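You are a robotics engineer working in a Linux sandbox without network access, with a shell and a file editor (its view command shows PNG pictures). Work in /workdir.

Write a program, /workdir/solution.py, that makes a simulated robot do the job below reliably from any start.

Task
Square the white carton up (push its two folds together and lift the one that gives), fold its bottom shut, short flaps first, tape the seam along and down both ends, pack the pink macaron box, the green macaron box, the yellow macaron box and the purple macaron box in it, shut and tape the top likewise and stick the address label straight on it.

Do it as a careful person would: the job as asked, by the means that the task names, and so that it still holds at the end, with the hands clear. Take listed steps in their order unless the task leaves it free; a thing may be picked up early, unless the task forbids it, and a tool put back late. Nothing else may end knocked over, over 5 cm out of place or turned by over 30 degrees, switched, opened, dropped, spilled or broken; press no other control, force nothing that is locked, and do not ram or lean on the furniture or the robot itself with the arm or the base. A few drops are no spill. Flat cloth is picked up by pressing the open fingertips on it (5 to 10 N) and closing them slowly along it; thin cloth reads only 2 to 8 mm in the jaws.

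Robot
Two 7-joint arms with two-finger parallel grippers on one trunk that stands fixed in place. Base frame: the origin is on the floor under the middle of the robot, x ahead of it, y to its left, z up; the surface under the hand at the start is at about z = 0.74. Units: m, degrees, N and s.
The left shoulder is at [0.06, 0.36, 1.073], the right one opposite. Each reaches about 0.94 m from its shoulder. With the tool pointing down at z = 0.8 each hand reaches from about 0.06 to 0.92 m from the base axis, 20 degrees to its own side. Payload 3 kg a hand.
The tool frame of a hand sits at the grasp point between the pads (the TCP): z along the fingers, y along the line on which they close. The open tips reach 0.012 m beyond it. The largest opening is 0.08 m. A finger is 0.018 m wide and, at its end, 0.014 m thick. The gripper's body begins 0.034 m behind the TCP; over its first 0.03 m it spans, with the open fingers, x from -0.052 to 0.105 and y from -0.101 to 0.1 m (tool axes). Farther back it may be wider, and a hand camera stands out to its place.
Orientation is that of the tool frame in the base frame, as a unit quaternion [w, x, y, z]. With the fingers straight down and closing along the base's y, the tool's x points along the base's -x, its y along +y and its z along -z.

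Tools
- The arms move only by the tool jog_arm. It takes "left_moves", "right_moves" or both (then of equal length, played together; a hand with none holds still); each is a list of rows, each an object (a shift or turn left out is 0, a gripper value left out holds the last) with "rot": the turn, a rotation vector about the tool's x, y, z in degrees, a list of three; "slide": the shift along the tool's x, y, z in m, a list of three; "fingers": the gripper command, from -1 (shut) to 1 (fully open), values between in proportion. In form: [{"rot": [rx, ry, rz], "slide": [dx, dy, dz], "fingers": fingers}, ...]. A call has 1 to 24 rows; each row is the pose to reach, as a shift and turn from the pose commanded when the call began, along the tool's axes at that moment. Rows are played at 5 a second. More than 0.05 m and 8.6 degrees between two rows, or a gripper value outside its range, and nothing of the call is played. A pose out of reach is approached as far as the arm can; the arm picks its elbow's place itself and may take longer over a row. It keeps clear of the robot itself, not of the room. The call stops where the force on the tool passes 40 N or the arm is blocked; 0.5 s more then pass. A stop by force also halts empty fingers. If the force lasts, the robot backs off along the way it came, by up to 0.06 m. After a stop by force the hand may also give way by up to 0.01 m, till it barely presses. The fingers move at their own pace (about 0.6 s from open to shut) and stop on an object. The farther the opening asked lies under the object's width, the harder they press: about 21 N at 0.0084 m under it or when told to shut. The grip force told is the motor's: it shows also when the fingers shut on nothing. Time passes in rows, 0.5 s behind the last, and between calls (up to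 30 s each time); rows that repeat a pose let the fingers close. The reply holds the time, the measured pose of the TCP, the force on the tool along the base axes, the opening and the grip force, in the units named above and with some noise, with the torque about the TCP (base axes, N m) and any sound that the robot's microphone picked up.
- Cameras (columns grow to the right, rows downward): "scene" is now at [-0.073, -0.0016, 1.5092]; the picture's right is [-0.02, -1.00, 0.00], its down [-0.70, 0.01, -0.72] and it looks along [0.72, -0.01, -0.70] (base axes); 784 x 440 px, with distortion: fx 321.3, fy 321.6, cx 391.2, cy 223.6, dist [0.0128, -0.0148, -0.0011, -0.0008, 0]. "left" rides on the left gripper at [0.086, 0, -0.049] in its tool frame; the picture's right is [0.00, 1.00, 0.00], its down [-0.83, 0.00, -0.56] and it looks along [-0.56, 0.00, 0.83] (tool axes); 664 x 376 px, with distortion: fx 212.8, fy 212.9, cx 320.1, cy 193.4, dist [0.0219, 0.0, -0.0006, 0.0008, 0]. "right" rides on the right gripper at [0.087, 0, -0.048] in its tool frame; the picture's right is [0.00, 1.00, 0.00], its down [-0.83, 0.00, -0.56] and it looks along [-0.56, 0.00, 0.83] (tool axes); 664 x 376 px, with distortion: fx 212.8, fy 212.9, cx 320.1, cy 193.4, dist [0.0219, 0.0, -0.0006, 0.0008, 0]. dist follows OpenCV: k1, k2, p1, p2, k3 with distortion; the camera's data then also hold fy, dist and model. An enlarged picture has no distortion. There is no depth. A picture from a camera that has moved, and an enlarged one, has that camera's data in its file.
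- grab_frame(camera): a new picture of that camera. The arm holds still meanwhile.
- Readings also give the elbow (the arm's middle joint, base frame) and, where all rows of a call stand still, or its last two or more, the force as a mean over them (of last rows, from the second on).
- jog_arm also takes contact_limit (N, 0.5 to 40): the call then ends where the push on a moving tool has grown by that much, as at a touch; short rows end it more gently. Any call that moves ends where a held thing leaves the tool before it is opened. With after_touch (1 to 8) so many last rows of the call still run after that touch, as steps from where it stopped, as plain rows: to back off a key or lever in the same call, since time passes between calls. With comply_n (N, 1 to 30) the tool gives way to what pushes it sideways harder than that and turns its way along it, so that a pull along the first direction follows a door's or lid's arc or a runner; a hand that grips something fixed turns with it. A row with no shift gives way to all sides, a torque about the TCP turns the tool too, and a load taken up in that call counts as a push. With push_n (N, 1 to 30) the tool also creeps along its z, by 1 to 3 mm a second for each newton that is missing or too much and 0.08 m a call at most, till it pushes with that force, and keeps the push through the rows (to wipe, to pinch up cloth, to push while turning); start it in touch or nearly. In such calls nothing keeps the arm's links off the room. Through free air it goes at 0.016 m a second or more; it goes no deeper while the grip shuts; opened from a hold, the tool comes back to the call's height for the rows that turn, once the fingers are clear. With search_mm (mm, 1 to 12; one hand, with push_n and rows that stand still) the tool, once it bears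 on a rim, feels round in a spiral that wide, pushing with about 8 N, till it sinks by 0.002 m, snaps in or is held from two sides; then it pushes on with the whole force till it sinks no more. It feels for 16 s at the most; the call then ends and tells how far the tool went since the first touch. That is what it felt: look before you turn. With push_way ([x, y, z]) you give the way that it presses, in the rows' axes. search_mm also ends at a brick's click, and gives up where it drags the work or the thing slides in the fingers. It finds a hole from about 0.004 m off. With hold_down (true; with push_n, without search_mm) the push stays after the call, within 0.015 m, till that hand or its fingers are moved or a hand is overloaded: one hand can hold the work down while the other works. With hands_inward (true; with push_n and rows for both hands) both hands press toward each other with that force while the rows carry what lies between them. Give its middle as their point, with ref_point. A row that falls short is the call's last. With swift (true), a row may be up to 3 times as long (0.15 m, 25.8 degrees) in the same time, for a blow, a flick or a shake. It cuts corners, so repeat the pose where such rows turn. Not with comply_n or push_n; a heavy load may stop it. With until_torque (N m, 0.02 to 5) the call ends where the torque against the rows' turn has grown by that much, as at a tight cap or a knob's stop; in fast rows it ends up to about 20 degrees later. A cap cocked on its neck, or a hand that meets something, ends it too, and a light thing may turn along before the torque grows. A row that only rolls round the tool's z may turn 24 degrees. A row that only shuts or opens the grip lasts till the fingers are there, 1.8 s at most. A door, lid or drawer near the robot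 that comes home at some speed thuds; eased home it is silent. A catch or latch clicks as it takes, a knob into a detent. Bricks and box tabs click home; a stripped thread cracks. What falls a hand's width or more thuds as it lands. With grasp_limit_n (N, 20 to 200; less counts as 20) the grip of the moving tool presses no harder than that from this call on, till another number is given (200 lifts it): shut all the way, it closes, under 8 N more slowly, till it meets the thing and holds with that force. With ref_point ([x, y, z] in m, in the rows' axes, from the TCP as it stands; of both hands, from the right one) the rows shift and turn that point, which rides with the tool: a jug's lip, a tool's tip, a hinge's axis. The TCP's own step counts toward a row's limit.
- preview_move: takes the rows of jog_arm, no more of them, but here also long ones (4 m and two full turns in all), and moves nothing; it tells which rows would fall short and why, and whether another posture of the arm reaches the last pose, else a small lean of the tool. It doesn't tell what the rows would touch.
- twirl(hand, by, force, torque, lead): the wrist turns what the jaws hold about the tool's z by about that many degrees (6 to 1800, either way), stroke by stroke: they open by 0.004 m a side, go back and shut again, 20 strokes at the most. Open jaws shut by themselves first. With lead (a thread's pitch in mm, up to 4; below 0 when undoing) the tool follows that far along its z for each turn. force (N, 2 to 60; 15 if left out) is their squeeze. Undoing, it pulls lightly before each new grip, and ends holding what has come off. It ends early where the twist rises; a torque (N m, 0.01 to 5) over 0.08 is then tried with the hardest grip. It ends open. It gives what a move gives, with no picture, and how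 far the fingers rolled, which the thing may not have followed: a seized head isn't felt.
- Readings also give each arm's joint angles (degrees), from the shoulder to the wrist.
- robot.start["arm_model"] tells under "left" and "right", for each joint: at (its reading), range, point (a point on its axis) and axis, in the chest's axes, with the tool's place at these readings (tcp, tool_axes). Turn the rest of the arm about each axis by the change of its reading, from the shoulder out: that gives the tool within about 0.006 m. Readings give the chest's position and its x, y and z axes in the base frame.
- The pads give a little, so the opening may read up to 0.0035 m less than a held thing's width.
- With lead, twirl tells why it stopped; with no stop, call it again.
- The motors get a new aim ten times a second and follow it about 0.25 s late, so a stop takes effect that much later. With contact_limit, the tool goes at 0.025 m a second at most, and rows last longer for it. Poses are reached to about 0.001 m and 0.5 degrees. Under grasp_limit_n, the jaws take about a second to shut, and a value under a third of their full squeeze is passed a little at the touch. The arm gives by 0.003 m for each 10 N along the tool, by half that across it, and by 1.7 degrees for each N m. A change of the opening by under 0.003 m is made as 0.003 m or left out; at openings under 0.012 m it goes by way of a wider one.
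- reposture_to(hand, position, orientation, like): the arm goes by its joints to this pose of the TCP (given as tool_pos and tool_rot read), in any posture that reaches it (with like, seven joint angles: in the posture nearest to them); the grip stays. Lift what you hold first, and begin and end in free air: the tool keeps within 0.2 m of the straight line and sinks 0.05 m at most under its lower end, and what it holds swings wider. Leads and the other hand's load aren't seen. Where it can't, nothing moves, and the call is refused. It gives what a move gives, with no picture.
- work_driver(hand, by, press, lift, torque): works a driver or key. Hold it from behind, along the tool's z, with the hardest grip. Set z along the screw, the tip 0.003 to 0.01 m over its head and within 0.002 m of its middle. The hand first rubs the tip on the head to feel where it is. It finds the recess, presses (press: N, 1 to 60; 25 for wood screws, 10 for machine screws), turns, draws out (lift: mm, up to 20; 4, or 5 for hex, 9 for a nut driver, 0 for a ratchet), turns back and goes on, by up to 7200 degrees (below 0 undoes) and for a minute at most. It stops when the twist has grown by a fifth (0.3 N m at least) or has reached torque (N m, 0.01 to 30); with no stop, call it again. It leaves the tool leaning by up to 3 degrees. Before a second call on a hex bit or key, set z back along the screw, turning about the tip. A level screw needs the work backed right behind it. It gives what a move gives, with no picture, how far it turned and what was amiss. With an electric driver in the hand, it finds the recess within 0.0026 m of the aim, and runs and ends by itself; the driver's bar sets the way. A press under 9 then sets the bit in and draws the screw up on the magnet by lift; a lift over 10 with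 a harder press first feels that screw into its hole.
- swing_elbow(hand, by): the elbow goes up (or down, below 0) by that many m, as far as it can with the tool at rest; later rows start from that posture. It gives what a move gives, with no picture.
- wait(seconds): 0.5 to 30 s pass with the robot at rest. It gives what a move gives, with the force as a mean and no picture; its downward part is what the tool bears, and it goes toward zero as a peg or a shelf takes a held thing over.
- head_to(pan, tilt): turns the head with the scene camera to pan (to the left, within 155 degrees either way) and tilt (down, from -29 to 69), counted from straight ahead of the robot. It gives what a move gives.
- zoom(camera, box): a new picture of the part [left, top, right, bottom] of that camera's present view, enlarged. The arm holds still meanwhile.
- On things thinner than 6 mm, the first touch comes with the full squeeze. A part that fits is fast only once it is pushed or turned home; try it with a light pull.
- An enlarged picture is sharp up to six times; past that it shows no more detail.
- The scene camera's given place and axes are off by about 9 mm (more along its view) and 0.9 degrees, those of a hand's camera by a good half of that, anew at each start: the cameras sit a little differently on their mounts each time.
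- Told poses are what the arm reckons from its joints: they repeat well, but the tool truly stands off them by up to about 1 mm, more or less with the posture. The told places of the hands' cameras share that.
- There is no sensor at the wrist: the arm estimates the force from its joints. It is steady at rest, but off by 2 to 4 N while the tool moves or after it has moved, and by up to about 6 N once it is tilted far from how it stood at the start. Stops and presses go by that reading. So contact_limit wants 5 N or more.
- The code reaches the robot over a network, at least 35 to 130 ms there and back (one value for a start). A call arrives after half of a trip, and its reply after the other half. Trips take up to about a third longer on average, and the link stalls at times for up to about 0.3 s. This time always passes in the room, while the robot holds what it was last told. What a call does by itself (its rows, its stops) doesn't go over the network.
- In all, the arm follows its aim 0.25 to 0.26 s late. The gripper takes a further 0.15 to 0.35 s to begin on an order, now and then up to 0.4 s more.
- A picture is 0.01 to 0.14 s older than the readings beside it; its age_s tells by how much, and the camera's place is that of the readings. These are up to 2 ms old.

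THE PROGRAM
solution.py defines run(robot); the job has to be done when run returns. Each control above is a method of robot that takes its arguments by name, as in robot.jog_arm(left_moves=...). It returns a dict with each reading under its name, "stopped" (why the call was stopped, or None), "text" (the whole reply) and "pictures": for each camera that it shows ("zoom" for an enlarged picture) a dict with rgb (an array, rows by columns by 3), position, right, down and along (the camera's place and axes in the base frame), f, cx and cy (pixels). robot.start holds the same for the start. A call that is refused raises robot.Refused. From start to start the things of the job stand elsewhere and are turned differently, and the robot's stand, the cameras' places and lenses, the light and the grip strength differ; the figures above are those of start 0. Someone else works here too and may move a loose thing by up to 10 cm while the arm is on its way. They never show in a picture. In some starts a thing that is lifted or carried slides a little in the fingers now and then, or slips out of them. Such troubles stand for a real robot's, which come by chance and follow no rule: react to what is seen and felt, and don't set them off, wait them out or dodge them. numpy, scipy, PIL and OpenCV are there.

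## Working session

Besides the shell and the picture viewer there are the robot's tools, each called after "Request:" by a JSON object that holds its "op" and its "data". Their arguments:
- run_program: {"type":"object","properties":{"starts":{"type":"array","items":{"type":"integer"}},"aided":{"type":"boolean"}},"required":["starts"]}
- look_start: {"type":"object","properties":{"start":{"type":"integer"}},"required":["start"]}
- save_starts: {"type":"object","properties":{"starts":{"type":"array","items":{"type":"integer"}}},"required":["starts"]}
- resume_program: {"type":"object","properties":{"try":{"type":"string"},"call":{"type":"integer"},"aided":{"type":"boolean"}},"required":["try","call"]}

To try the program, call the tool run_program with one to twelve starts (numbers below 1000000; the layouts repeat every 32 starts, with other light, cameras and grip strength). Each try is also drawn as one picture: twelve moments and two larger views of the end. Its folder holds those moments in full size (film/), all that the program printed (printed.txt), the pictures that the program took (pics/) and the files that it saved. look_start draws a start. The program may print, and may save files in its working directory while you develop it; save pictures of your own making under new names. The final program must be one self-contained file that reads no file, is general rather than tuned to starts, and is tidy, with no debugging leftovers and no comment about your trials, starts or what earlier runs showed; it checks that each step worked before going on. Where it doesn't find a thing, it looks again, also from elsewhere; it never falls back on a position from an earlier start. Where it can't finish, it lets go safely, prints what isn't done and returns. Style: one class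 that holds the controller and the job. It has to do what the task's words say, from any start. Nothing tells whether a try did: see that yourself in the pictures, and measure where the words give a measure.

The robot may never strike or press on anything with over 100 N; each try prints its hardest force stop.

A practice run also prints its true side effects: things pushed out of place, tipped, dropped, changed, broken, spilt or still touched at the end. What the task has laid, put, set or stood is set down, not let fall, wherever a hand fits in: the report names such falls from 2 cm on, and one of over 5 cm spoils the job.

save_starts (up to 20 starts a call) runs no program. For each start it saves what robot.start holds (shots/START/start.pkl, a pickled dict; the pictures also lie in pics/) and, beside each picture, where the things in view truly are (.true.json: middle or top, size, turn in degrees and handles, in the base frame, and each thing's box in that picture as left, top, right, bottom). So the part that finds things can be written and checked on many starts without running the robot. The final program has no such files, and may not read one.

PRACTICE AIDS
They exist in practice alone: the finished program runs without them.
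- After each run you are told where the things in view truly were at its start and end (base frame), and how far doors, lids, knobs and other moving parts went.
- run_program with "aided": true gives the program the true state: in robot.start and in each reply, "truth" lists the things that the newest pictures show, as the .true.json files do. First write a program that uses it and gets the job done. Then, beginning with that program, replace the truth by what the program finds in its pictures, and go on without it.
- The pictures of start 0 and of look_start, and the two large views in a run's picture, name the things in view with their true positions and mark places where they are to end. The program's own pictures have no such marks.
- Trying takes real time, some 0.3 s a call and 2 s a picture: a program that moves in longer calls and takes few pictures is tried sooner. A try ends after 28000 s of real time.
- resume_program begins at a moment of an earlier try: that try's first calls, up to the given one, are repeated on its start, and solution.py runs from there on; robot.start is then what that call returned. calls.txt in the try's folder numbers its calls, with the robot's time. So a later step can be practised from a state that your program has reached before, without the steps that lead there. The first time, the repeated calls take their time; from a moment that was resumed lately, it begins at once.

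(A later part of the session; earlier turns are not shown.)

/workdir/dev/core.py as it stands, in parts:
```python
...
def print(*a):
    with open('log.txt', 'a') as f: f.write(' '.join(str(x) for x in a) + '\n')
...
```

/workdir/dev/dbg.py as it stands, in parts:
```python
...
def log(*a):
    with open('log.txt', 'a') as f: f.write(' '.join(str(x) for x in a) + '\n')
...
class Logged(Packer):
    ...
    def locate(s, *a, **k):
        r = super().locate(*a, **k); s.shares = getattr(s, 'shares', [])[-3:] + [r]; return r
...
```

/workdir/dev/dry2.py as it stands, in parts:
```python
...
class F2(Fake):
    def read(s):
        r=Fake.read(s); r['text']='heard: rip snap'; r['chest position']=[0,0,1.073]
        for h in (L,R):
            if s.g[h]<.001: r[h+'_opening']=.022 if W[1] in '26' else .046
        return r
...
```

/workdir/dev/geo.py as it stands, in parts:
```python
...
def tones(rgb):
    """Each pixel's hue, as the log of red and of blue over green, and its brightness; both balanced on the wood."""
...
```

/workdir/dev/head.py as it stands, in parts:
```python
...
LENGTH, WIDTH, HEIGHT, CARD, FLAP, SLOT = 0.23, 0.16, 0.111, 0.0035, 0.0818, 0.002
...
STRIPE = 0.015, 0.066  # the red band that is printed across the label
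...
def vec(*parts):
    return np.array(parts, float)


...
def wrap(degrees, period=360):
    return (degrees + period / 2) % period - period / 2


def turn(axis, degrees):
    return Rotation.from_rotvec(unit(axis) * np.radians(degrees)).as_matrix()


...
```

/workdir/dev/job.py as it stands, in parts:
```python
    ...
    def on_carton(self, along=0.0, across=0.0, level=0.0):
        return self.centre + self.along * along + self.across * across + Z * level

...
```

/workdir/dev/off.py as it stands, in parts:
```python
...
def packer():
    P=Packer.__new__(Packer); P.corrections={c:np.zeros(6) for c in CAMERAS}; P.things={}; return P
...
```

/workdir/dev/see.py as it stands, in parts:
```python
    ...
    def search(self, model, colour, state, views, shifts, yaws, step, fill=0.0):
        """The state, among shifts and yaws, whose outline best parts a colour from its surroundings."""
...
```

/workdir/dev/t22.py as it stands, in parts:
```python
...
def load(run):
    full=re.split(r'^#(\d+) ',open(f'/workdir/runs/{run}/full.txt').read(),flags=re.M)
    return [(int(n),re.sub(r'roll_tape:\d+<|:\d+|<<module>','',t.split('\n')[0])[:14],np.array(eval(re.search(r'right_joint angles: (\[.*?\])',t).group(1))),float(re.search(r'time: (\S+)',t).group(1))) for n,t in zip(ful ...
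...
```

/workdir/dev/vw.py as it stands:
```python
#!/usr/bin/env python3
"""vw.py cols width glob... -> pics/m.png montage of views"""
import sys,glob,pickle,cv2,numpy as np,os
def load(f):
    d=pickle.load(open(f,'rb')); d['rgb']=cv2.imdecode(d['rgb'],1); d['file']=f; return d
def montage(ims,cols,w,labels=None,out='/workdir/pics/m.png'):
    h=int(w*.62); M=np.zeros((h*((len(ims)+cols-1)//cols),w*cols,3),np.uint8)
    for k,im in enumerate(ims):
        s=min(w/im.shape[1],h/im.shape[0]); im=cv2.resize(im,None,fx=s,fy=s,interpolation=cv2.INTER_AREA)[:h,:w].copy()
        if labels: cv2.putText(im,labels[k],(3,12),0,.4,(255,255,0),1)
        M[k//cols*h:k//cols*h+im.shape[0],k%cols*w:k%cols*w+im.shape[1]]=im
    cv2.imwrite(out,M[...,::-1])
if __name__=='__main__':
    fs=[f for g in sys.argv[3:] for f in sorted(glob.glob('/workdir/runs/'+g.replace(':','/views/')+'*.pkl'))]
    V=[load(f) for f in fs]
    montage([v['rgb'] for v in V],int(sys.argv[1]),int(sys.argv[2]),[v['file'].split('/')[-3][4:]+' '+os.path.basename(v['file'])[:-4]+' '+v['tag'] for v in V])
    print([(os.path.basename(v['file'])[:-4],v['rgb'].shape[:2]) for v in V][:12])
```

```bash
cd /workdir/runs; for f in $(grep -l "left the tool" */stops.txt); do d=$(dirname $f); echo "=== $d"; grep -B4 -A7 "left the tool" $d/log.txt | grep -v "^ *File\|^ *~\|^ *self\|^ *raise" | sed -E 's/ \| .*//' | cut -c1-200 | head -16; done
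```

```text
=== 026_start10
#17 t18 take_box:691<bring_box_near:717 R[840 -26 881] F[1 2 1] o80
#19 t19 take_box:695<bring_box_near:717 R[840 -25 811] F[1 0 0] o80
#20 t20 take_box:696<bring_box_near:717 R[840 -26 780] F[0 0 1] o80
#21 t22 take_box:697<bring_box_near:717 R[840 -26 782] F[-1 -2 5] o52 purple[4 5 21] t3
#22 t25 bring_box_near:720<arrange_boxes:732 R[814 -162 880] F[1 0 1] o27 STOP stopped in row 11 (right hand): the held thing left the tool; the commanded pose is now the measured one
ing(hand, down, 0.1),
                  ^^^^^^^^^^^^^^^^^^^^^^^^^^^^^^^^^^^^^^^^^^^^^
    return self.move(**{hand: way}, **options)
--
RuntimeError: stopped in row 11 (right hand): the held thing left the tool; the commanded pose is now the measured one

#23 t28 park:208<let_go:827 L[540 280 1130] F[0 1 1] o80 R[539 -280 1130] F[-1 1 0] o80
=== 033_start0
#309 t578 take_gun:925<bring_gun:937 l F[2 2 10] R[637 -252 818] F[1 0 0] o60
#310 t579 take_gun:926<bring_gun:937 l F[2 3 10] R[637 -252 773] F[1 -1 1] o60
#311 t580 take_hold:607<take_gun:926 l F[1 2 10] R[637 -253 773] F[1 -1 0] o22
#312 t582 bring_gun:940<tape_seam:1014 l F[0 3 11] R[637 -252 809] F[1 1 -5] o22 T[0.1 0.3 -0.1] g20 gun[-2 1 0] t1
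#313 t585 bring_gun:941<tape_seam:1014 l F[1 2 6] R[637 -253 923] F[1 1 0] o0 T[0.1 0.1 -0.2] STOP stopped in row 8 (right hand): the held thing left the tool; the commanded pose is now the measured o
#314 t588 park:343<bring_gun:948 l F[1 3 6] R[540 -280 1130] F[1 0 0] o80
  sight gun ['scene'] True 0.93 moved [ 20 -34] no truth
#316 t593 take_gun:922<bring_gun:937 l F[1 1 6] R[661 -294 884] F[1 -1 0] o60
  sight gun ['right'] True 0.90 moved [-3  0] err [-2 -1] 1
#318 t594 take_gun:925<bring_gun:937 l F[0 2 7] R[659 -294 819] F[1 -1 0] o60
#319 t595 take_gun:926<bring_gun:937 l F[0 2 7] R[658 -295 774] F[1 0 0] o60
#320 t597 take_hold:607<take_gun:926 l F[0 2 7] R[658 -295 773] F[2 0 -1] o22
=== 036_start34
#101 t196 take_gun:950<bring_gun:962 l F[2 0 9] R[622 -274 818] F[-1 1 -2] o60
#102 t198 take_gun:951<bring_gun:962 l F[2 1 9] R[622 -274 773] F[0 0 0] o60
#103 t200 take_hold:626<take_gun:951 l F[2 1 9] R[622 -274 773] F[0 1 1] o22
  held [0.4 0.4] 0.80
#105 t202 bring_gun:965<tape_seam:1061 R[622 -274 808] F[0 1 -1] o0 T[0.2 -0.2 -0.1] g28 gun[-11 0 34] t0 STOP stopped in row 4 (right hand): the held thing left the tool; the commanded pose is now th
#106 t206 park:351<bring_gun:973 l F[2 2 6] R[539 -279 1130] F[0 0 0] o80
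  sight gun ['scene'] True 0.97 moved [ 2 -4] no truth
#108 t211 take_gun:947<bring_gun:962 R[623 -276 883] F[0 1 0] o60
  sight gun ['right'] True 1.00 moved [-3  1] err [-4 -1] -0
#110 t212 take_gun:950<bring_gun:962 R[621 -275 818] F[0 1 -1] o60
#111 t214 take_gun:951<bring_gun:962 R[622 -275 772] F[0 0 1] o60
#112 t215 take_hold:626<take_gun:951 R[621 -275 773] F[0 1 1] o22
=== 037_start0
#49 t65 take_hold:626<<module>:74 R[629 -249 773] F[1 -1 0] o22
  held [3.  3.5] 0.77
#51 t66 <module>:74<_run_code:88 R[629 -249 783] F[0 0 -4] o22 T[-0.1 0.4 -0.5] g21 gun[0 1 2] t3
#52 t68 <module>:74<_run_code:88 R[630 -250 808] F[0 0 -4] o22 T[0.2 0.1 -0.4] g22 gun[-1 2 9] t11
#53 t70 <module>:74<_run_code:88 R[630 -249 908] F[1 -1 0] o0 T[0.2 0.2 -0.1] g17 gun[79 -91 150] t11 STOP stopped in row 8 (right hand): the held thing left the tool; the commanded pose is now the me
#54 t71 <module>:74<_run_code:88 R[630 -249 908] F[1 0 0] o60
#55 t72 <module>:74<_run_code:88 R[630 -250 1008] F[2 0 0] o60
RES -0.05 g21 gun[0 1 2] t3
#57 t74 <module>:74<_run_code:88 R[508 -353 818] F[1 0 0] o60
#58 t76 <module>:74<_run_code:88 R[508 -354 773] F[1 -1 1] o60
#59 t78 take_hold:626<<module>:74 R[508 -354 773] F[1 -1 0] o22
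  held [10.4 11. ] 0.71
#61 t79 <module>:74<_run_code:88 R[508 -354 782] F[2 0 -4] o22 T[0.2 0.6 -0.2] g21 gun[-1 1 2] t3
#62 t80 <module>:74<_run_code:88 R[508 -354 807] F[0 0 -5] o22 T[0.2 0.4 -0.2] g21 gun[-1 1 10] t10
#63 t82 <module>:74<_run_code:88 R[508 -354 908] F[1 0 -5] o22 T[0.1 0.5 -0.1] g21 gun[6 1 40] t40
--
=== 037_start39
#90 t116 take_hold:626<<module>:74 R[587 -297 773] F[0 0 0] o22
  held [ -2.1 -12.9] 0.68
#92 t117 <module>:74<_run_code:88 R[586 -297 783] F[2 0 -2] o22 T[0. 0.4 -0.1] g23 gun[0 1 2] t3
#93 t118 <module>:74<_run_code:88 R[586 -297 808] F[0 2 -4] o22 T[-0.4 0.2 -0.1] g23 gun[-2 0 12] t10
#94 t120 <module>:74<_run_code:88 R[586 -297 896] F[1 2 -2] o0 T[-0.3 0.1 -0. ] g18 gun[1 -30 128] t0 STOP stopped in row 7 (right hand): the held thing left the tool; the commanded pose is now the me
#95 t122 <module>:74<_run_code:88 R[586 -297 896] F[2 3 -1] o60
#96 t123 <module>:74<_run_code:88 R[586 -297 996] F[0 1 -1] o60
RES -0.066 g23 gun[0 1 2] t3
#98 t124 <module>:74<_run_code:88 R[581 -321 818] F[0 1 1] o60
#99 t126 <module>:74<_run_code:88 R[580 -321 773] F[1 0 0] o60
#100 t127 take_hold:626<<module>:74 R[580 -321 773] F[0 0 2] o22
  held [ 9.1 -1.7] 0.88
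#102 t128 <module>:74<_run_code:88 R[580 -321 783] F[0 2 -3] o22 T[-0.3 0.5 -0.2] g24 gun[0 0 0] t0
#103 t130 <module>:74<_run_code:88 R[581 -321 808] F[0 1 -5] o22 T[-0.2 0.3 -0.2] g23 gun[0 0 0] t0
#104 t132 <module>:74<_run_code:88 R[580 -321 908] F[0 1 -4] o22 T[-0.2 0.3 0. ] g23 gun[0 0 0] t0
=== 038_start0
#97 t130 <module>:74<_run_code:88 R[661 -246 773] F[1 -1 -1] o28
#98 t131 <module>:74<_run_code:88 R[666 -246 774] F[1 -1 0] o28
#99 t132 take_hold:626<<module>:74 R[668 -246 773] F[1 0 0] o22
  held [5.8 5.5] 0.93
#101 t133 <module>:74<_run_code:88 R[666 -245 908] F[1 0 0] o0 T[0.3 0.1 0. ] g16 gun[-3 -22 138] t0 STOP stopped in row 3 (right hand): the held thing left the tool; the commanded pose is now the mea
#102 t135 <module>:74<_run_code:88 R[666 -245 908] F[1 0 0] o60
#103 t136 <module>:74<_run_code:88 R[666 -245 1008] F[0 0 -1] o60
RES -0.036 -14 0.004 o22.0 g21 gun[1 1 0] t0
#105 t138 <module>:74<_run_code:88 R[629 -266 818] F[1 1 1] o60
#106 t139 <module>:74<_run_code:88 R[630 -266 773] F[1 -1 0] o60
#107 t141 <module>:74<_run_code:88 R[630 -266 773] F[1 -1 0] o28
#108 t142 <module>:74<_run_code:88 R[650 -267 773] F[-2 0 3] o28
#109 t143 take_hold:626<<module>:74 R[650 -267 772] F[-1 -1 2] o22
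  held [-3.3 -0.6] 0.94
#111 t145 <module>:74<_run_code:88 R[649 -267 908] F[1 0 -4] o22 T[0.3 0.6 -0.2] g21 gun[-15 1 -2] t6
=== 039_start0
#125 t224 roll_tape:1030<feel_for_carton:1039 l F[-2 2 11] R[870 -63 964] F[5 3 -4] o22 T[0.6 -0.5 -0.2] g21 gun[0 1 1] t91 heard: rip
#126 t225 roll_tape:1030<feel_for_carton:1039 l F[-3 2 12] R[869 -63 966] F[7 3 -4] o22 T[0.6 -0.6 -0.5] g21 gun[1 1 1] t91
#127 t228 roll_tape:1030<tape_stretch:1060 l F[-3 2 12] R[869 -63 1010] F[3 2 -5] o22 T[0.7 -0.5 -0.3] g21 gun[1 1 0] t91 heard: rip
#128 t233 roll_tape:1030<round_corner:1085 l F[1 1 10] R[796 -47 1109] F[0 3 -4] o22 T[0.8 0. -0.3] g21 gun[0 1 1] t92
#129 t236 roll_tape:1030<round_corner:1085 l F[-1 3 6] R[755 -38 1125] F[0 4 0] o0 T[0.9 0.1 -0.1] g16 gun[-246 196 -69] t90 heard: snap, thud STOP stopped in row 7 (right hand): the held thing left t
^^^^^^^^^^^^^^^^^^^^^^^^^^^^
    return self.move(**{hand: way}, **options)
--
RuntimeError: stopped in row 7 (right hand): the held thing left the tool; the commanded pose is now the measured one

#130 t239 park:355<let_go:1431 L[541 280 1127] F[0 2 1] o80 R[755 -38 1125] F[0 3 0] o0
#131 t243 take_posture:363<park:359 reposture_to R[540 -280 1130] F[1 0 0] o0
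=== 039_start14
#224 t418 take_box:1229<carry_box:1241 L[572 414 812] F[0 -1 2] o65
#225 t420 take_box:1230<carry_box:1241 L[572 414 782] F[0 -2 1] o65
#226 t422 take_hold:633<take_box:1231 L[572 414 782] F[1 -1 1] o48 green[4 -2 21] t0
  held [2.3 0.6] 0.92
#228 t423 take_box:1232<carry_box:1241 L[572 414 812] F[0 -2 -1] o42 STOP stopped in row 2 (left hand): the held thing left the tool; the commanded pose is now the measured one green[-4 -4 50] t0
#229 t425 lower_into_carton:1329<<lambda>:1344 L[572 414 1010] F[1 -3 0] o0
#230 t427 lower_into_carton:1331<<lambda>:1344 L[442 30 1010] F[0 0 1] o0
#231 t430 park:355<carry_box:1252 L[540 280 1130] F[0 0 1] o80
  carton True 0.63 [  3 -56 -54 -46 -46] moved [0 0] 0 err [2 1] -0.5
  share green 0.005
  sight green ['scene'] True 1.00 moved [0 0] err [2 2] 0
#236 t435 take_box:1225<carry_box:1241 L[574 415 883] F[2 -2 1] o66
=== 039_start34
#232 t430 take_box:1229<carry_box:1241 L[505 460 814] F[0 0 1] o66
#233 t432 take_box:1230<carry_box:1241 L[505 460 783] F[0 -1 1] o66
#234 t434 take_hold:633<take_box:1231 L[505 460 783] F[0 -1 1] o46 green[2 0 22] t0
  held [1.8 0.2] 0.99
#236 t436 take_box:1232<carry_box:1241 L[504 460 813] F[2 0 -1] o41 STOP stopped in row 2 (left hand): the held thing left the tool; the commanded pose is now the measured one green[-8 1 51] t0
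#237 t437 lower_into_carton:1329<<lambda>:1344 L[504 461 1010] F[3 -2 -1] o0
#238 t440 lower_into_carton:1331<<lambda>:1344 L[424 39 1010] F[0 2 2] o0
#239 t442 park:355<carry_box:1252 L[540 280 1130] F[0 -2 -1] o80
  carton True 0.66 [  3 -55 -52 -46 -46] moved [0 0] 0 err [1 0] -0.2
  share green 0.006
  sight green ['scene'] True 1.00 moved [4 1] err [0 1] -0
#244 t449 take_box:1225<carry_box:1241 L[508 461 883] F[1 0 0] o68
--
#285 t517 take_hold:633<take_box:1231 R[657 -454 783] F[-1 0 0] o46 purple[3 0 22] t0
  held [2.4 0.3] 0.98
#287 t518 take_box:1232<carry_box:1241 R[657 -454 813] F[0 -1 -2] o46 purple[3 0 21] t0
=== 039_start39
#380 t683 put_gun_back:1005<tape_seam:1108 l F[0 0 15] R[558 -118 1111] F[2 1 -10] o22 T[0.7 0.3 0. ] g23 gun[1 1 -1] t92
#381 t689 put_down:685<put_gun_back:1006 l F[0 -1 15] R[609 -288 1030] F[0 2 -4] o22 T[-0.2 0.4 0. ] g23 gun[1 1 -1] t7
#382 t692 put_down:685<put_gun_back:1006 l F[0 -1 14] R[612 -297 866] F[0 1 -4] o22 T[-0.1 0.3 0. ] g23 gun[0 1 0] t2
  held [-1.9  3.2] 0.91
#384 t694 put_down:688<put_gun_back:1006 R[612 -297 818] F[2 1 1] o0 T[-0.2 0.3 0.1] g18 gun[-25 -30 39] t0 STOP stopped in row 6 (right hand): the held thing left the tool; the commanded pose is now 
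], 0.25)
    return self.move(**{hand: way}, **options)
--
RuntimeError: stopped in row 6 (right hand): the held thing left the tool; the commanded pose is now the measured one

#385 t698 park:355<let_go:1431 L[540 280 1129] F[-1 1 0] o80 R[541 -280 1129] F[0 1 -2] o80
#386 t699 take_posture:363<park:359 reposture_to L[540 280 1131] F[0 2 1] o80
#387 t700 take_posture:363<park:359 reposture_to R[540 -280 1130] F[1 0 0] o80
=== 039_start45
#338 t641 take_gun:966<bring_gun:986 l F[-1 -1 8] R[682 -270 773] F[0 0 2] o60
#339 t642 take_hold:633<take_gun:966 l F[-1 -2 8] R[682 -269 773] F[0 1 3] o22
  held [1.9 1.7] 0.87
#341 t646 lift_gun:979<bring_gun:990 l F[-2 -1 9] R[694 -290 828] F[-1 -1 -3] o22 T[-0. 0.2 0. ] g24 gun[0 1 0] t30
#342 t648 lift_gun:980<bring_gun:990 R[695 -297 905] F[0 0 2] o0 T[-0. 0.2 0.2] g13 gun[-64 -38 125] t0 STOP stopped in row 7 (right hand): the held thing left the tool; the commanded pose is now the 
#343 t652 park:355<bring_gun:1000 R[539 -279 1130] F[0 0 0] o79
#344 t653 take_posture:363<park:359 reposture_to l F[-1 1 6] R[540 -280 1130] F[-1 0 0] o79
  sight gun ['scene'] True 1.00 moved [21 19] no truth
#346 t658 take_gun:962<bring_gun:986 R[700 -241 883] F[1 1 0] o60
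  sight gun ['right'] True 0.90 moved [0 0] err [ 2 -2] 0
#348 t659 take_gun:965<bring_gun:986 R[701 -242 818] F[1 0 2] o60
#349 t661 take_gun:966<bring_gun:986 l F[-2 1 6] R[701 -242 773] F[0 2 3] o60
```

View /workdir/runs/039_start34/film.png

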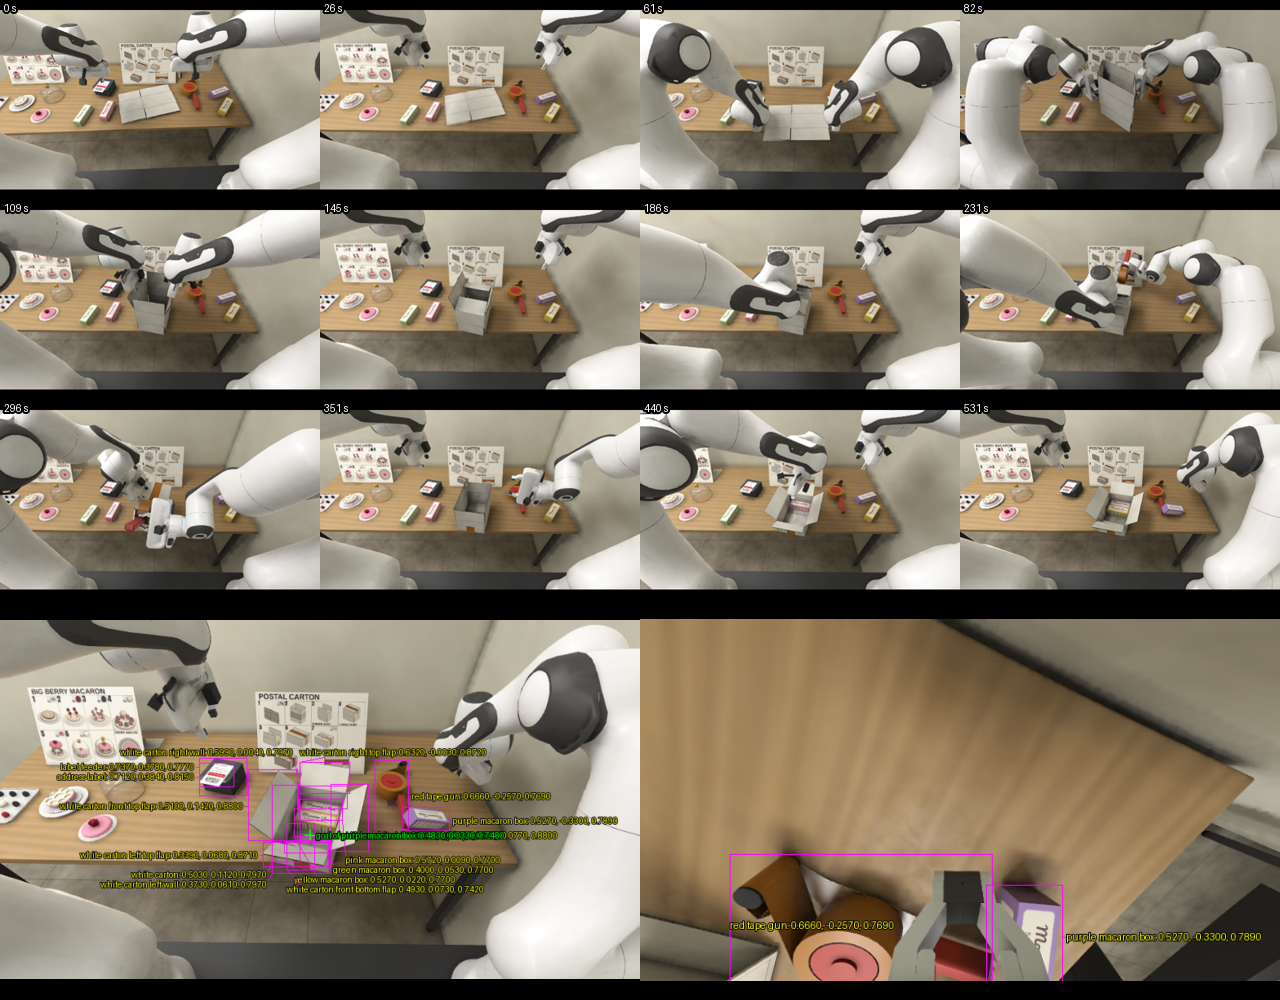

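```bash
cd /workdir/dev; ./vw.py 2 640 '039_start14:40[4-8]*'; cat off.py
```

```text
[('404_scene', (443, 784)), ('405_right', (377, 664)), ('407_scene', (443, 784)), ('408_right', (377, 664))]
"""offline perception harness"""
import sys,glob,time,pickle,os,vw
exec(''.join(open('/workdir/dev/'+f).read() for f in ('head.py','geo.py','ctl.py','see.py','find.py','job.py')))
np.set_printoptions(precision=2,suppress=True,linewidth=200)
NAMES = dict({b: b + ' macaron box' for b in BOXES}, gun='red tape gun', label='address label')
def packer():
    P=Packer.__new__(Packer); P.corrections={c:np.zeros(6) for c in CAMERAS}; P.things={}; return P
def views(run,pat='*'):
    out=[]
    for f in sorted(glob.glob(f'/workdir/runs/{run}/views/{pat}.pkl')):
        v=vw.load(f); v['tones']=tones(v['rgb']); out.append(v)
    return out
def true_state(v,name):
    T=v['truth']
    if name=='flat':
        a=heading(T['white carton inside']['yaw']); c=vec(*T['white carton']['centre'])+a*.08 if 'white carton' in v['fresh'] else vec(*T['white carton inside']['top'])+np.cross(Z,a)*.05+a*.08
        yaw=T['white carton inside']['yaw']
        if 'white carton back wall' in v['fresh']: d=vec(*v['fresh']['white carton back wall']['axis']); yaw=azimuth(d)+90
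        return vec(c[0],c[1],wrap(yaw+90,180))
    t=T[NAMES[name]]; return vec(*t['centre'][:2],wrap(t['yaw']+90,180) if name=='label' else t['yaw'])
def overlay(P,v,solid,colour,reach=.003,k=2):
    im=cv2.resize(v['rgb'],None,fx=k,fy=k,interpolation=cv2.INTER_CUBIC); m=P.match_edges(solid,colour,v,reach)
    if m:
        px=P.project(v,on_blocks(solid,m['owners'],m['spots'])); r=P.misfits(solid,m)
        for p,w,e in zip(px,m['weights'],r): cv2.circle(im,tuple(int(x) for x in (p+.5)*k),2,(0,255,0) if w>.5 and abs(e)<.001 else (255,0,255) if w>.5 else (0,0,255),-1)
    return im
RUNS=('025_start0','025_start2','025_start7','025_start10','025_start12','025_start13','026_start1','026_start4')
def cal(r):
    P=packer(); P.corrections=pickle.load(open('/tmp/cal_%s.pkl'%r.split('_')[1],'rb')); return P
ALL=sorted(set(x.split('/')[-2] for x in glob.glob('/workdir/runs/02[5-9]_start*/views')+glob.glob('/workdir/runs/0[3-9]*_start*/views')))
def tagged(r,*tags): return [v for v in (vw.load(f) for f in sorted(glob.glob(f'/workdir/runs/{r}/views/*.pkl'))) if any(v['tag'].startswith(t) for t in tags) and v.update(tones=tones(v['rgb'])) is None]
def true_carton(v):
    T = v['fresh']; i = T['white carton inside']; a = heading(i['yaw']); p = vec(*i['top']) * [1, 1, 0]
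    th = [T[k]['now'] if 'back' not in k else 180 - T[k]['now'] for k in ('white carton left wall', 'white carton right wall', 'white carton back wall') if k in T]
    th = th[0] if th else 90
    m = np.cross(Z, a) * (1 if v['guess'][2] == RIM_BOTTOM_UP else -1)
    if 'white carton' in T: m = np.cross(Z, a) * np.sign(np.cross(Z, a) @ (p - T['white carton']['centre']))
    return vec(*(p + .08 * (a * cos(th) + m * (sin(th) - 1)))[:2], wrap(i['yaw'] - 20, 180) + 20, th)
def groups(V):
    G=[]
    for v in V:
        if G and v['n']==G[-1][-1]['n']+1: G[-1].append(v)
        else: G.append([v])
    return G
```

View /workdir/pics/m.png

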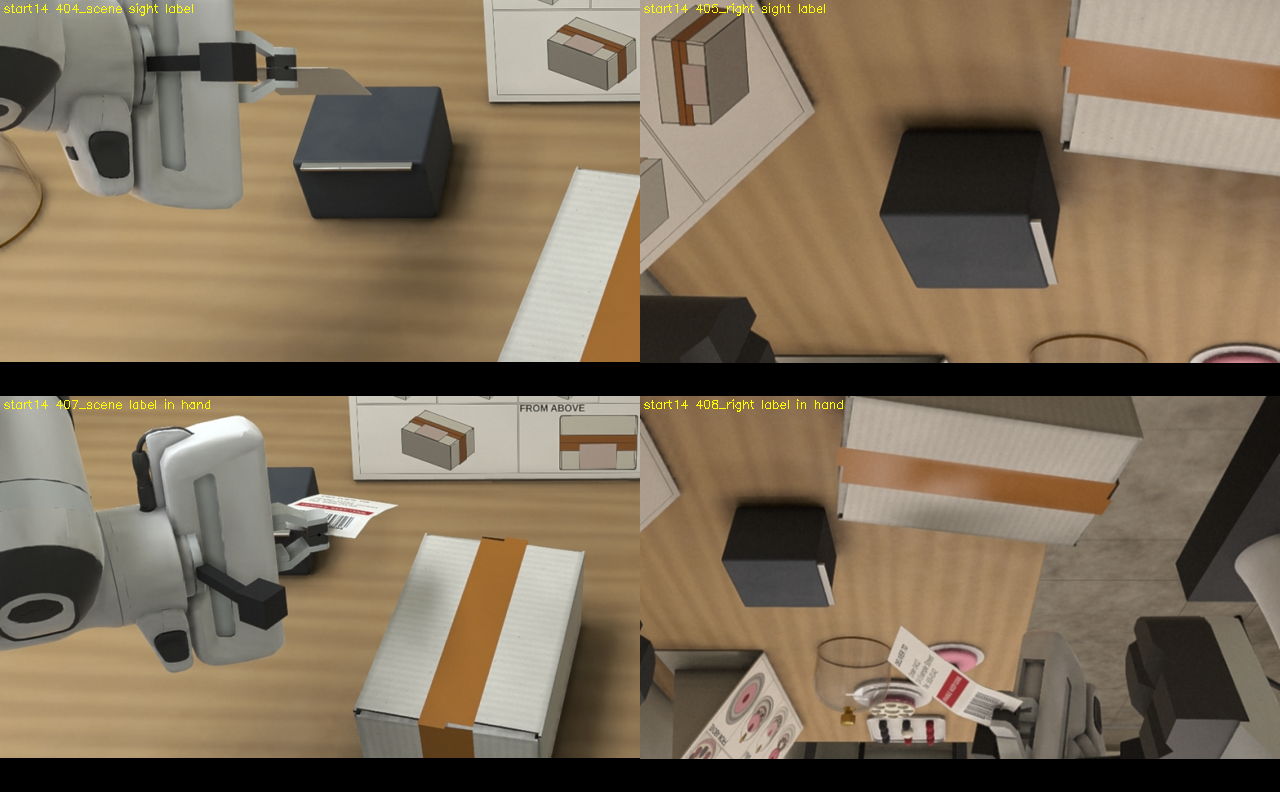

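```bash
cd /workdir/runs; grep -H "  stripe" */log.txt | sed 's/np.float64//' | cut -c1-200; for d in 039_start*; do echo $d $(grep "=== stage" $d/log.txt | sed -E 's/.*stage ([0-9]) .* t=([0-9]+).*/\1:\2/' | tr '\n' ' '); done
```

```text
029_start5/log.txt:  stripe 2.248033838873287 0.37 [ -5. -11.] ([0.636, 0.13, 0.974], (0.40018923526409367), 31)
029_start5/log.txt:  stripe -1.978602258289392 0.91 [-4.  1.] ([0.605, 0.05, 0.855], (-1.6262386321893985), 0)
036_start42/log.txt:  stripe 1.510844604952153 0.39 [-4. -7.] ([0.576, 0.129, 0.975], (0.25872066277568706), 31)
036_start42/log.txt:  stripe -2.1485998138245392 0.93 [-5.  1.] ([0.559, 0.045, 0.855], (-2.0735204448503453), 0)
039_start11/log.txt:  stripe 0.679244590500554 0.39 [-3. -0.] ([0.576, 0.128, 0.974], (0.6284676227104882), 31)
039_start11/log.txt:  stripe -0.8573952793319535 0.94 [-6.  1.] ([0.559, 0.045, 0.855], (-0.34093615742911254), 0)
039_start12/log.txt:  stripe 2.648896030567686 0.33 [-3. -5.] ([0.532, 0.152, 0.974], (-1.3031617296603457), 30)
039_start12/log.txt:  stripe -2.8113173811675374 0.90 [-5. -1.] ([0.515, 0.069, 0.855], (-3.4040051756080913), 0)
039_start14/log.txt:  stripe None 0.30 [-1. -1.] ([0.528, 0.156, 0.972], (0.032929364952892115), 31)
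039_start45/log.txt:  stripe -1.337772435559561 0.37 [-4. -4.] ([0.609, 0.119, 0.974], (0.5877435587840978), 31)
039_start45/log.txt:  stripe 1.6311111256464184 0.90 [-5.  0.] ([0.593, 0.038, 0.855], (1.3931076540879417), 0)
039_start8/log.txt:  stripe -0.3310856922706531 0.36 [-5. -8.] ([0.572, 0.131, 0.974], (-0.3163072321919742), 30)
039_start8/log.txt:  stripe -0.2640470596803919 0.89 [-4.  2.] ([0.557, 0.048, 0.855], (-0.3830243973224867), 0)
039_start0 0:0 1:97 2:180
039_start11 0:0 1:98 2:182 3:319 4:347 5:508 6:582 7:712 8:764
039_start12 0:0 1:96 2:186 3:325 4:354 5:539 6:614 7:747 8:801
039_start14 0:0 1:96 2:181 3:317 4:344 5:523 6:594 7:727
039_start34 0:0 1:96 2:180 3:327 4:354
039_start39 0:0 1:104 2:188 3:322 4:348 5:507 6:577
039_start45 0:0 1:134 2:219 3:362 4:389 5:556 6:626 7:782 8:835
039_start8 0:0 1:103 2:187 3:328 4:356 5:522 6:594 7:726 8:779
```

```bash
cd /workdir/dev; cat > t33.py <<'E'
from off import *
for r in ['029_start5','036_start42','039_start11','039_start12','039_start14','039_start45','039_start8']:
    V=[v for v in (vw.load(f) for f in sorted(glob.glob(f'/workdir/runs/{r}/views/*.pkl'))[-8:]) if v['tag']=='label in hand']
    for v in V: v['tones']=tones(v['rgb'])
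    P=packer(); P.corrections=V[0]['corrections']; P.centre,P.yaw,P.rim=V[0]['guess']
    place=P.on_carton(0,.12,P.rim+CARD/2+.13); t=V[-1]['truth']['address label']
    def stripe(state):
        axes=turn(Z,state[2])@turn(Y,state[4])
        return [(vec(state[0],state[1],state[3]),axes,vec(*STRIPE,0)/2)]
    for slope in (25,):
        st,sh=P.locate((stripe,'red',P.yaw+np.arange(-40,41,8),0.008),V,vec(*place[:2],0,place[2]-.004,slope),(.06,.06),(.01,10))
        print(r,len(V),'%.2f'%sh,'twist %.1f true %.1f'%(st[2]-P.yaw,wrap(t['yaw']+90-P.yaw,180)),(vec(st[0],st[1],st[3])-place)@turn(Z,P.yaw)*1000,st[4], (vec(*t['centre'])-place)@turn(Z,P.yaw)*1000)
E
python3 t33.py
```

```text
029_start5 2 0.50 twist 0.7 true 0.4 [-3.3   4.77 -4.45] 31.016692511883424 [ -0.75   0.75 -10.55]
036_start42 2 0.43 twist 0.4 true 0.3 [-1.87 -4.46  0.54] 29.689570391196778 [-1.92  1.79 -9.55]
039_start11 2 0.50 twist 0.2 true 0.6 [-3.82  2.84 -3.82] 28.87632701914964 [ -3.46  -0.83 -10.55]
039_start12 2 0.55 twist -0.1 true -1.3 [-3.25 -3.4  -2.37] 29.552790800350536 [  0.44  -1.94 -10.55]
039_start14 2 0.50 twist -0.1 true 0.0 [-1.85  1.17 -3.8 ] 30.42786469636882 [ -2.45  -0.39 -12.55]
039_start45 2 0.46 twist 0.5 true 0.6 [-3.53  4.7  -5.28] 30.381628079433384 [ -1.22  -1.61 -10.55]
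039_start8 2 0.46 twist -0.3 true -0.3 [-6.84 16.32 -8.05] 28.013841282436495 [ -3.5    0.75 -10.55]
```

```bash
cd /workdir/runs; python3 - <<'E'
import glob,re
for f in sorted(glob.glob('03*/log.txt')+glob.glob('029*/log.txt')):
    if f[:3] in ('037','038'): continue
    L=open(f).read().split('\n')
    for i,l in enumerate(L):
        m=re.search(r'(sight|carton) .*moved \[ *(-?\d+) +(-?\d+)\]',l)
        if m and max(abs(int(m[2])),abs(int(m[3])))>12 and i>8:
            print(f[:-8],l[:110],'<<',re.sub(r' \|.*','',L[i-1])[:70])
E
```

```text
029_start0   carton True 0.70 [-1 -2  0 -2 -1] moved [ 17 -10] 10 err [1 0] 0.6 << #53 t96 park:348<square_up:795 reposture_to L[540 280 1130] F[0 1 0] o
029_start13   carton True 0.72 [ 0 -1  0 -1 -2] moved [ 17 -10] 10 err [0 0] 0.0 << #69 t117 park:342<square_up:795 L[541 279 1129] F[-2 0 0] o79 R[540 -2
029_start2   carton True 0.61 [ 0 -2  0 -3 -2] moved [19 -7] 9 err [-1  0] -0.4 << #52 t93 park:348<square_up:795 reposture_to L[540 280 1130] F[0 -1 0] 
029_start5   carton True 0.61 [ 0 -2  0 -3 -2] moved [18 -7] 9 err [-2  0] 0.1 << #58 t101 park:342<square_up:795 L[541 281 1130] F[-1 1 1] o80 R[540 -2
029_start5   sight purple ['right'] True 0.49 moved [-21 -59] err [ 1 -3] 4 << #240 t470 take_box:1129<carry_box:1145 R[862 -400 883] F[-2 0 0] o66
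033_start0   carton True 0.66 [ 0 -2  0 -2 -2] moved [17 -9] 10 err [0 0] 0.2 << #53 t90 park:349<square_up:795 reposture_to L[540 280 1130] F[1 2 2] o
033_start0   sight gun ['scene'] True 0.93 moved [ 20 -34] no truth << #314 t588 park:343<bring_gun:948 l F[1 3 6] R[540 -280 1130] F[1 0 0] 
033_start10   carton True 0.72 [ 1 -2  0 -1 -1] moved [20 -7] 9 err [0 0] 0.3 << #67 t120 park:343<square_up:795 L[541 280 1130] F[-1 1 0] o80 R[541 -2
033_start13   carton True 0.74 [ 0 -1  0 -1 -2] moved [20 -7] 9 err [1 0] 0.1 << #69 t116 park:343<square_up:795 L[540 279 1130] F[1 0 -3] o79 R[541 -2
033_start15   carton True 0.57 [ 0 -2  0 -3 -2] moved [22 -6] 7 err [1 0] -0.3 << #79 t124 park:343<square_up:795 L[539 280 1130] F[0 2 -3] o80 R[541 -2
033_start2   carton True 0.59 [ 0 -2  0 -3 -2] moved [18 -6] 9 err [-1  1] -0.4 << #51 t85 park:343<square_up:795 L[540 280 1129] F[-1 -2 -1] o80 R[540 -
033_start7   carton True 0.76 [ 0 -1  0 -1 -1] moved [19 -6] 9 err [0 1] 0.1 << #51 t90 park:343<square_up:795 L[540 280 1131] F[0 2 0] o80 R[539 -280
036_start0   carton True 0.66 [ 0 -1  0 -1 -2] moved [20 -7] 9 err [1 0] 0.3 << #56 t96 park:357<square_up:820 reposture_to R[541 -280 1130] F[0 0 0] 
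036_start11   carton True 0.66 [ 0 -2  0 -3 -2] moved [19 -6] 9 err [-1  0] -0.3 << #65 t108 park:351<square_up:820 L[541 279 1130] F[0 0 -2] o80 R[541 -2
036_start14   carton True 0.56 [ 0 -2  0  0 -2] moved [19 -5] 9 err [0 2] -0.4 << #62 t104 park:357<square_up:820 reposture_to R[540 -280 1130] F[0 -1 0
036_start34   sight flat ['scene'] True 0.99 moved [13  1] err [1 0] 0 << #36 t55 park:357<slide_flat_carton:748 reposture_to R[540 -280 1130] F
036_start34   carton True 0.59 [ 1 -2  0 -1 -1] moved [18 -8] 9 err [0 0] -0.3 << #55 t96 park:357<square_up:820 reposture_to R[540 -280 1130] F[0 0 0] 
036_start39   sight purple ['scene'] True 1.00 moved [ 0 37] err [ 3 -1] 0 << #45 t75 park:351<draw_box:1231 R[540 -280 1131] F[1 1 -1] o80
036_start39   carton True 0.63 [ 0 -2  0 -2 -2] moved [19 -8] 9 err [ 0 -1] 0.2 << #73 t130 park:351<square_up:820 L[540 280 1130] F[-1 -1 2] o80 R[540 -
036_start42   sight purple ['scene'] True 1.00 moved [-17  -1] err [-5 -3] -0 << #48 t72 park:357<carry_box:1209 reposture_to R[540 -281 1130] F[-2 1 0
036_start42   carton True 0.61 [ 1 -2  0 -4 -2] moved [18 -6] 8 err [-2  0] -0.7 << #76 t127 park:351<square_up:820 L[539 280 1130] F[-1 -1 1] o80 R[541 -
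039_start0   carton True 0.67 [ 0 -1  0 -1 -2] moved [19 -7] 10 err [0 0] 0.6 << #56 t97 take_posture:363<park:359 reposture_to R[540 -280 1130] F[1 0 
039_start11   carton True 0.63 [ 0 -2  0 -1 -2] moved [18 -7] 9 err [0 0] -0.1 << #59 t98 park:355<square_up:834 L[540 280 1130] F[-2 0 -2] o80 R[540 -2
039_start12   carton True 0.65 [ 1 -2  0 -2 -1] moved [18 -6] 9 err [-1  0] 0.1 << #54 t96 park:355<square_up:834 L[540 279 1129] F[0 0 0] o80 R[540 -280
039_start12   sight yellow ['scene'] True 1.00 moved [ 28 -50] err [ 3 -1] 0 <<   share yellow 0.000
039_start14   carton True 0.59 [ 1 -1  0 -1 -2] moved [20 -5] 9 err [0 1] -0.2 << #56 t96 take_posture:363<park:359 reposture_to R[540 -280 1130] F[2 0 
039_start34   carton True 0.60 [ 1 -2  0 -1 -2] moved [20 -6] 9 err [1 0] -0.2 << #55 t96 take_posture:363<park:359 reposture_to R[540 -280 1130] F[0 0 
039_start39   sight purple ['scene'] True 0.91 moved [-26  27] err [ 2 -1] 0 << #33 t52 park:355<draw_box:1287 R[540 -280 1130] F[1 0 0] o80
039_start39   carton True 0.63 [ 0 -2  0 -2 -2] moved [18 -6] 9 err [-1  0] -0.2 << #61 t104 park:355<square_up:834 L[540 280 1130] F[0 1 0] o80 R[540 -28
039_start45   sight pink ['scene'] True 0.96 moved [-36  14] err [0 2] 1 << #39 t65 park:355<draw_box:1287 L[540 279 1130] F[-2 0 0] o80
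039_start45   sight purple ['scene'] True 1.00 moved [-23   8] err [ 1 -1] -0 << #46 t81 park:355<draw_box:1287 R[540 -280 1130] F[0 1 0] o80
039_start45   carton True 0.73 [ 0 -2  0 -2 -1] moved [18 -8] 9 err [-1  1] 0.1 << #74 t134 park:355<square_up:834 L[540 279 1129] F[0 0 -1] o80 R[540 -2
039_start45   sight gun ['scene'] True 1.00 moved [21 19] no truth << #344 t653 take_posture:363<park:359 reposture_to l F[-1 1 6] R[540 -28
039_start8   carton True 0.57 [ 1 -1  2 -2 -2] moved [19 -6] 9 err [1 0] 0.6 << #61 t103 take_posture:363<park:359 reposture_to R[540 -280 1130] F[0 1
```

```bash
cd /workdir/runs; grep -h "STOP" 039*/log.txt | grep -v "changed by as much\|left the tool" | cut -c1-220; grep -c "scan " 039*/log.txt; grep -h "  carton" 039*/log.txt | awk '{print $3}' | sort | head -12 | tr '\n' ' '; grep -h "  share" 039*/log.txt | sort | awk '{printf "%s %s; ", $2,$3}'
```

```text
039_start0/log.txt:1
039_start11/log.txt:1
039_start12/log.txt:1
039_start14/log.txt:1
039_start34/log.txt:1
039_start39/log.txt:1
039_start45/log.txt:1
039_start8/log.txt:1
0.46 0.48 0.52 0.52 0.52 0.52 0.52 0.53 0.55 0.55 0.56 0.56 green 0.005; green 0.006; green 0.071; green 0.072; green 0.078; green 0.081; green 0.087; green 0.095; green 0.100; pink 0.139; pink 0.140; pink 0.144; pink 0.151; pink 0.157; pink 0.163; pink 0.166; purple 0.070; purple 0.071; purple 0.073; purple 0.076; purple 0.077; purple 0.104; tape 0.876; tape 0.951; tape 0.957; tape 0.959; tape 0.960; tape 0.961; tape 0.963; tape 0.965; tape 0.966; tape 0.966; tape 0.968; tape 0.968; tape 0.970; tape 0.976; tape 0.978; tape 0.979; tape 0.980; tape 0.980; tape 0.980; tape 0.981; tape 0.989; tape 0.991; tape 0.992; tape 0.994; yellow 0.000; yellow 0.063; yellow 0.064; yellow 0.072; yellow 0.072; yellow 0.076; yellow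 0.077; yellow 0.084; 
```

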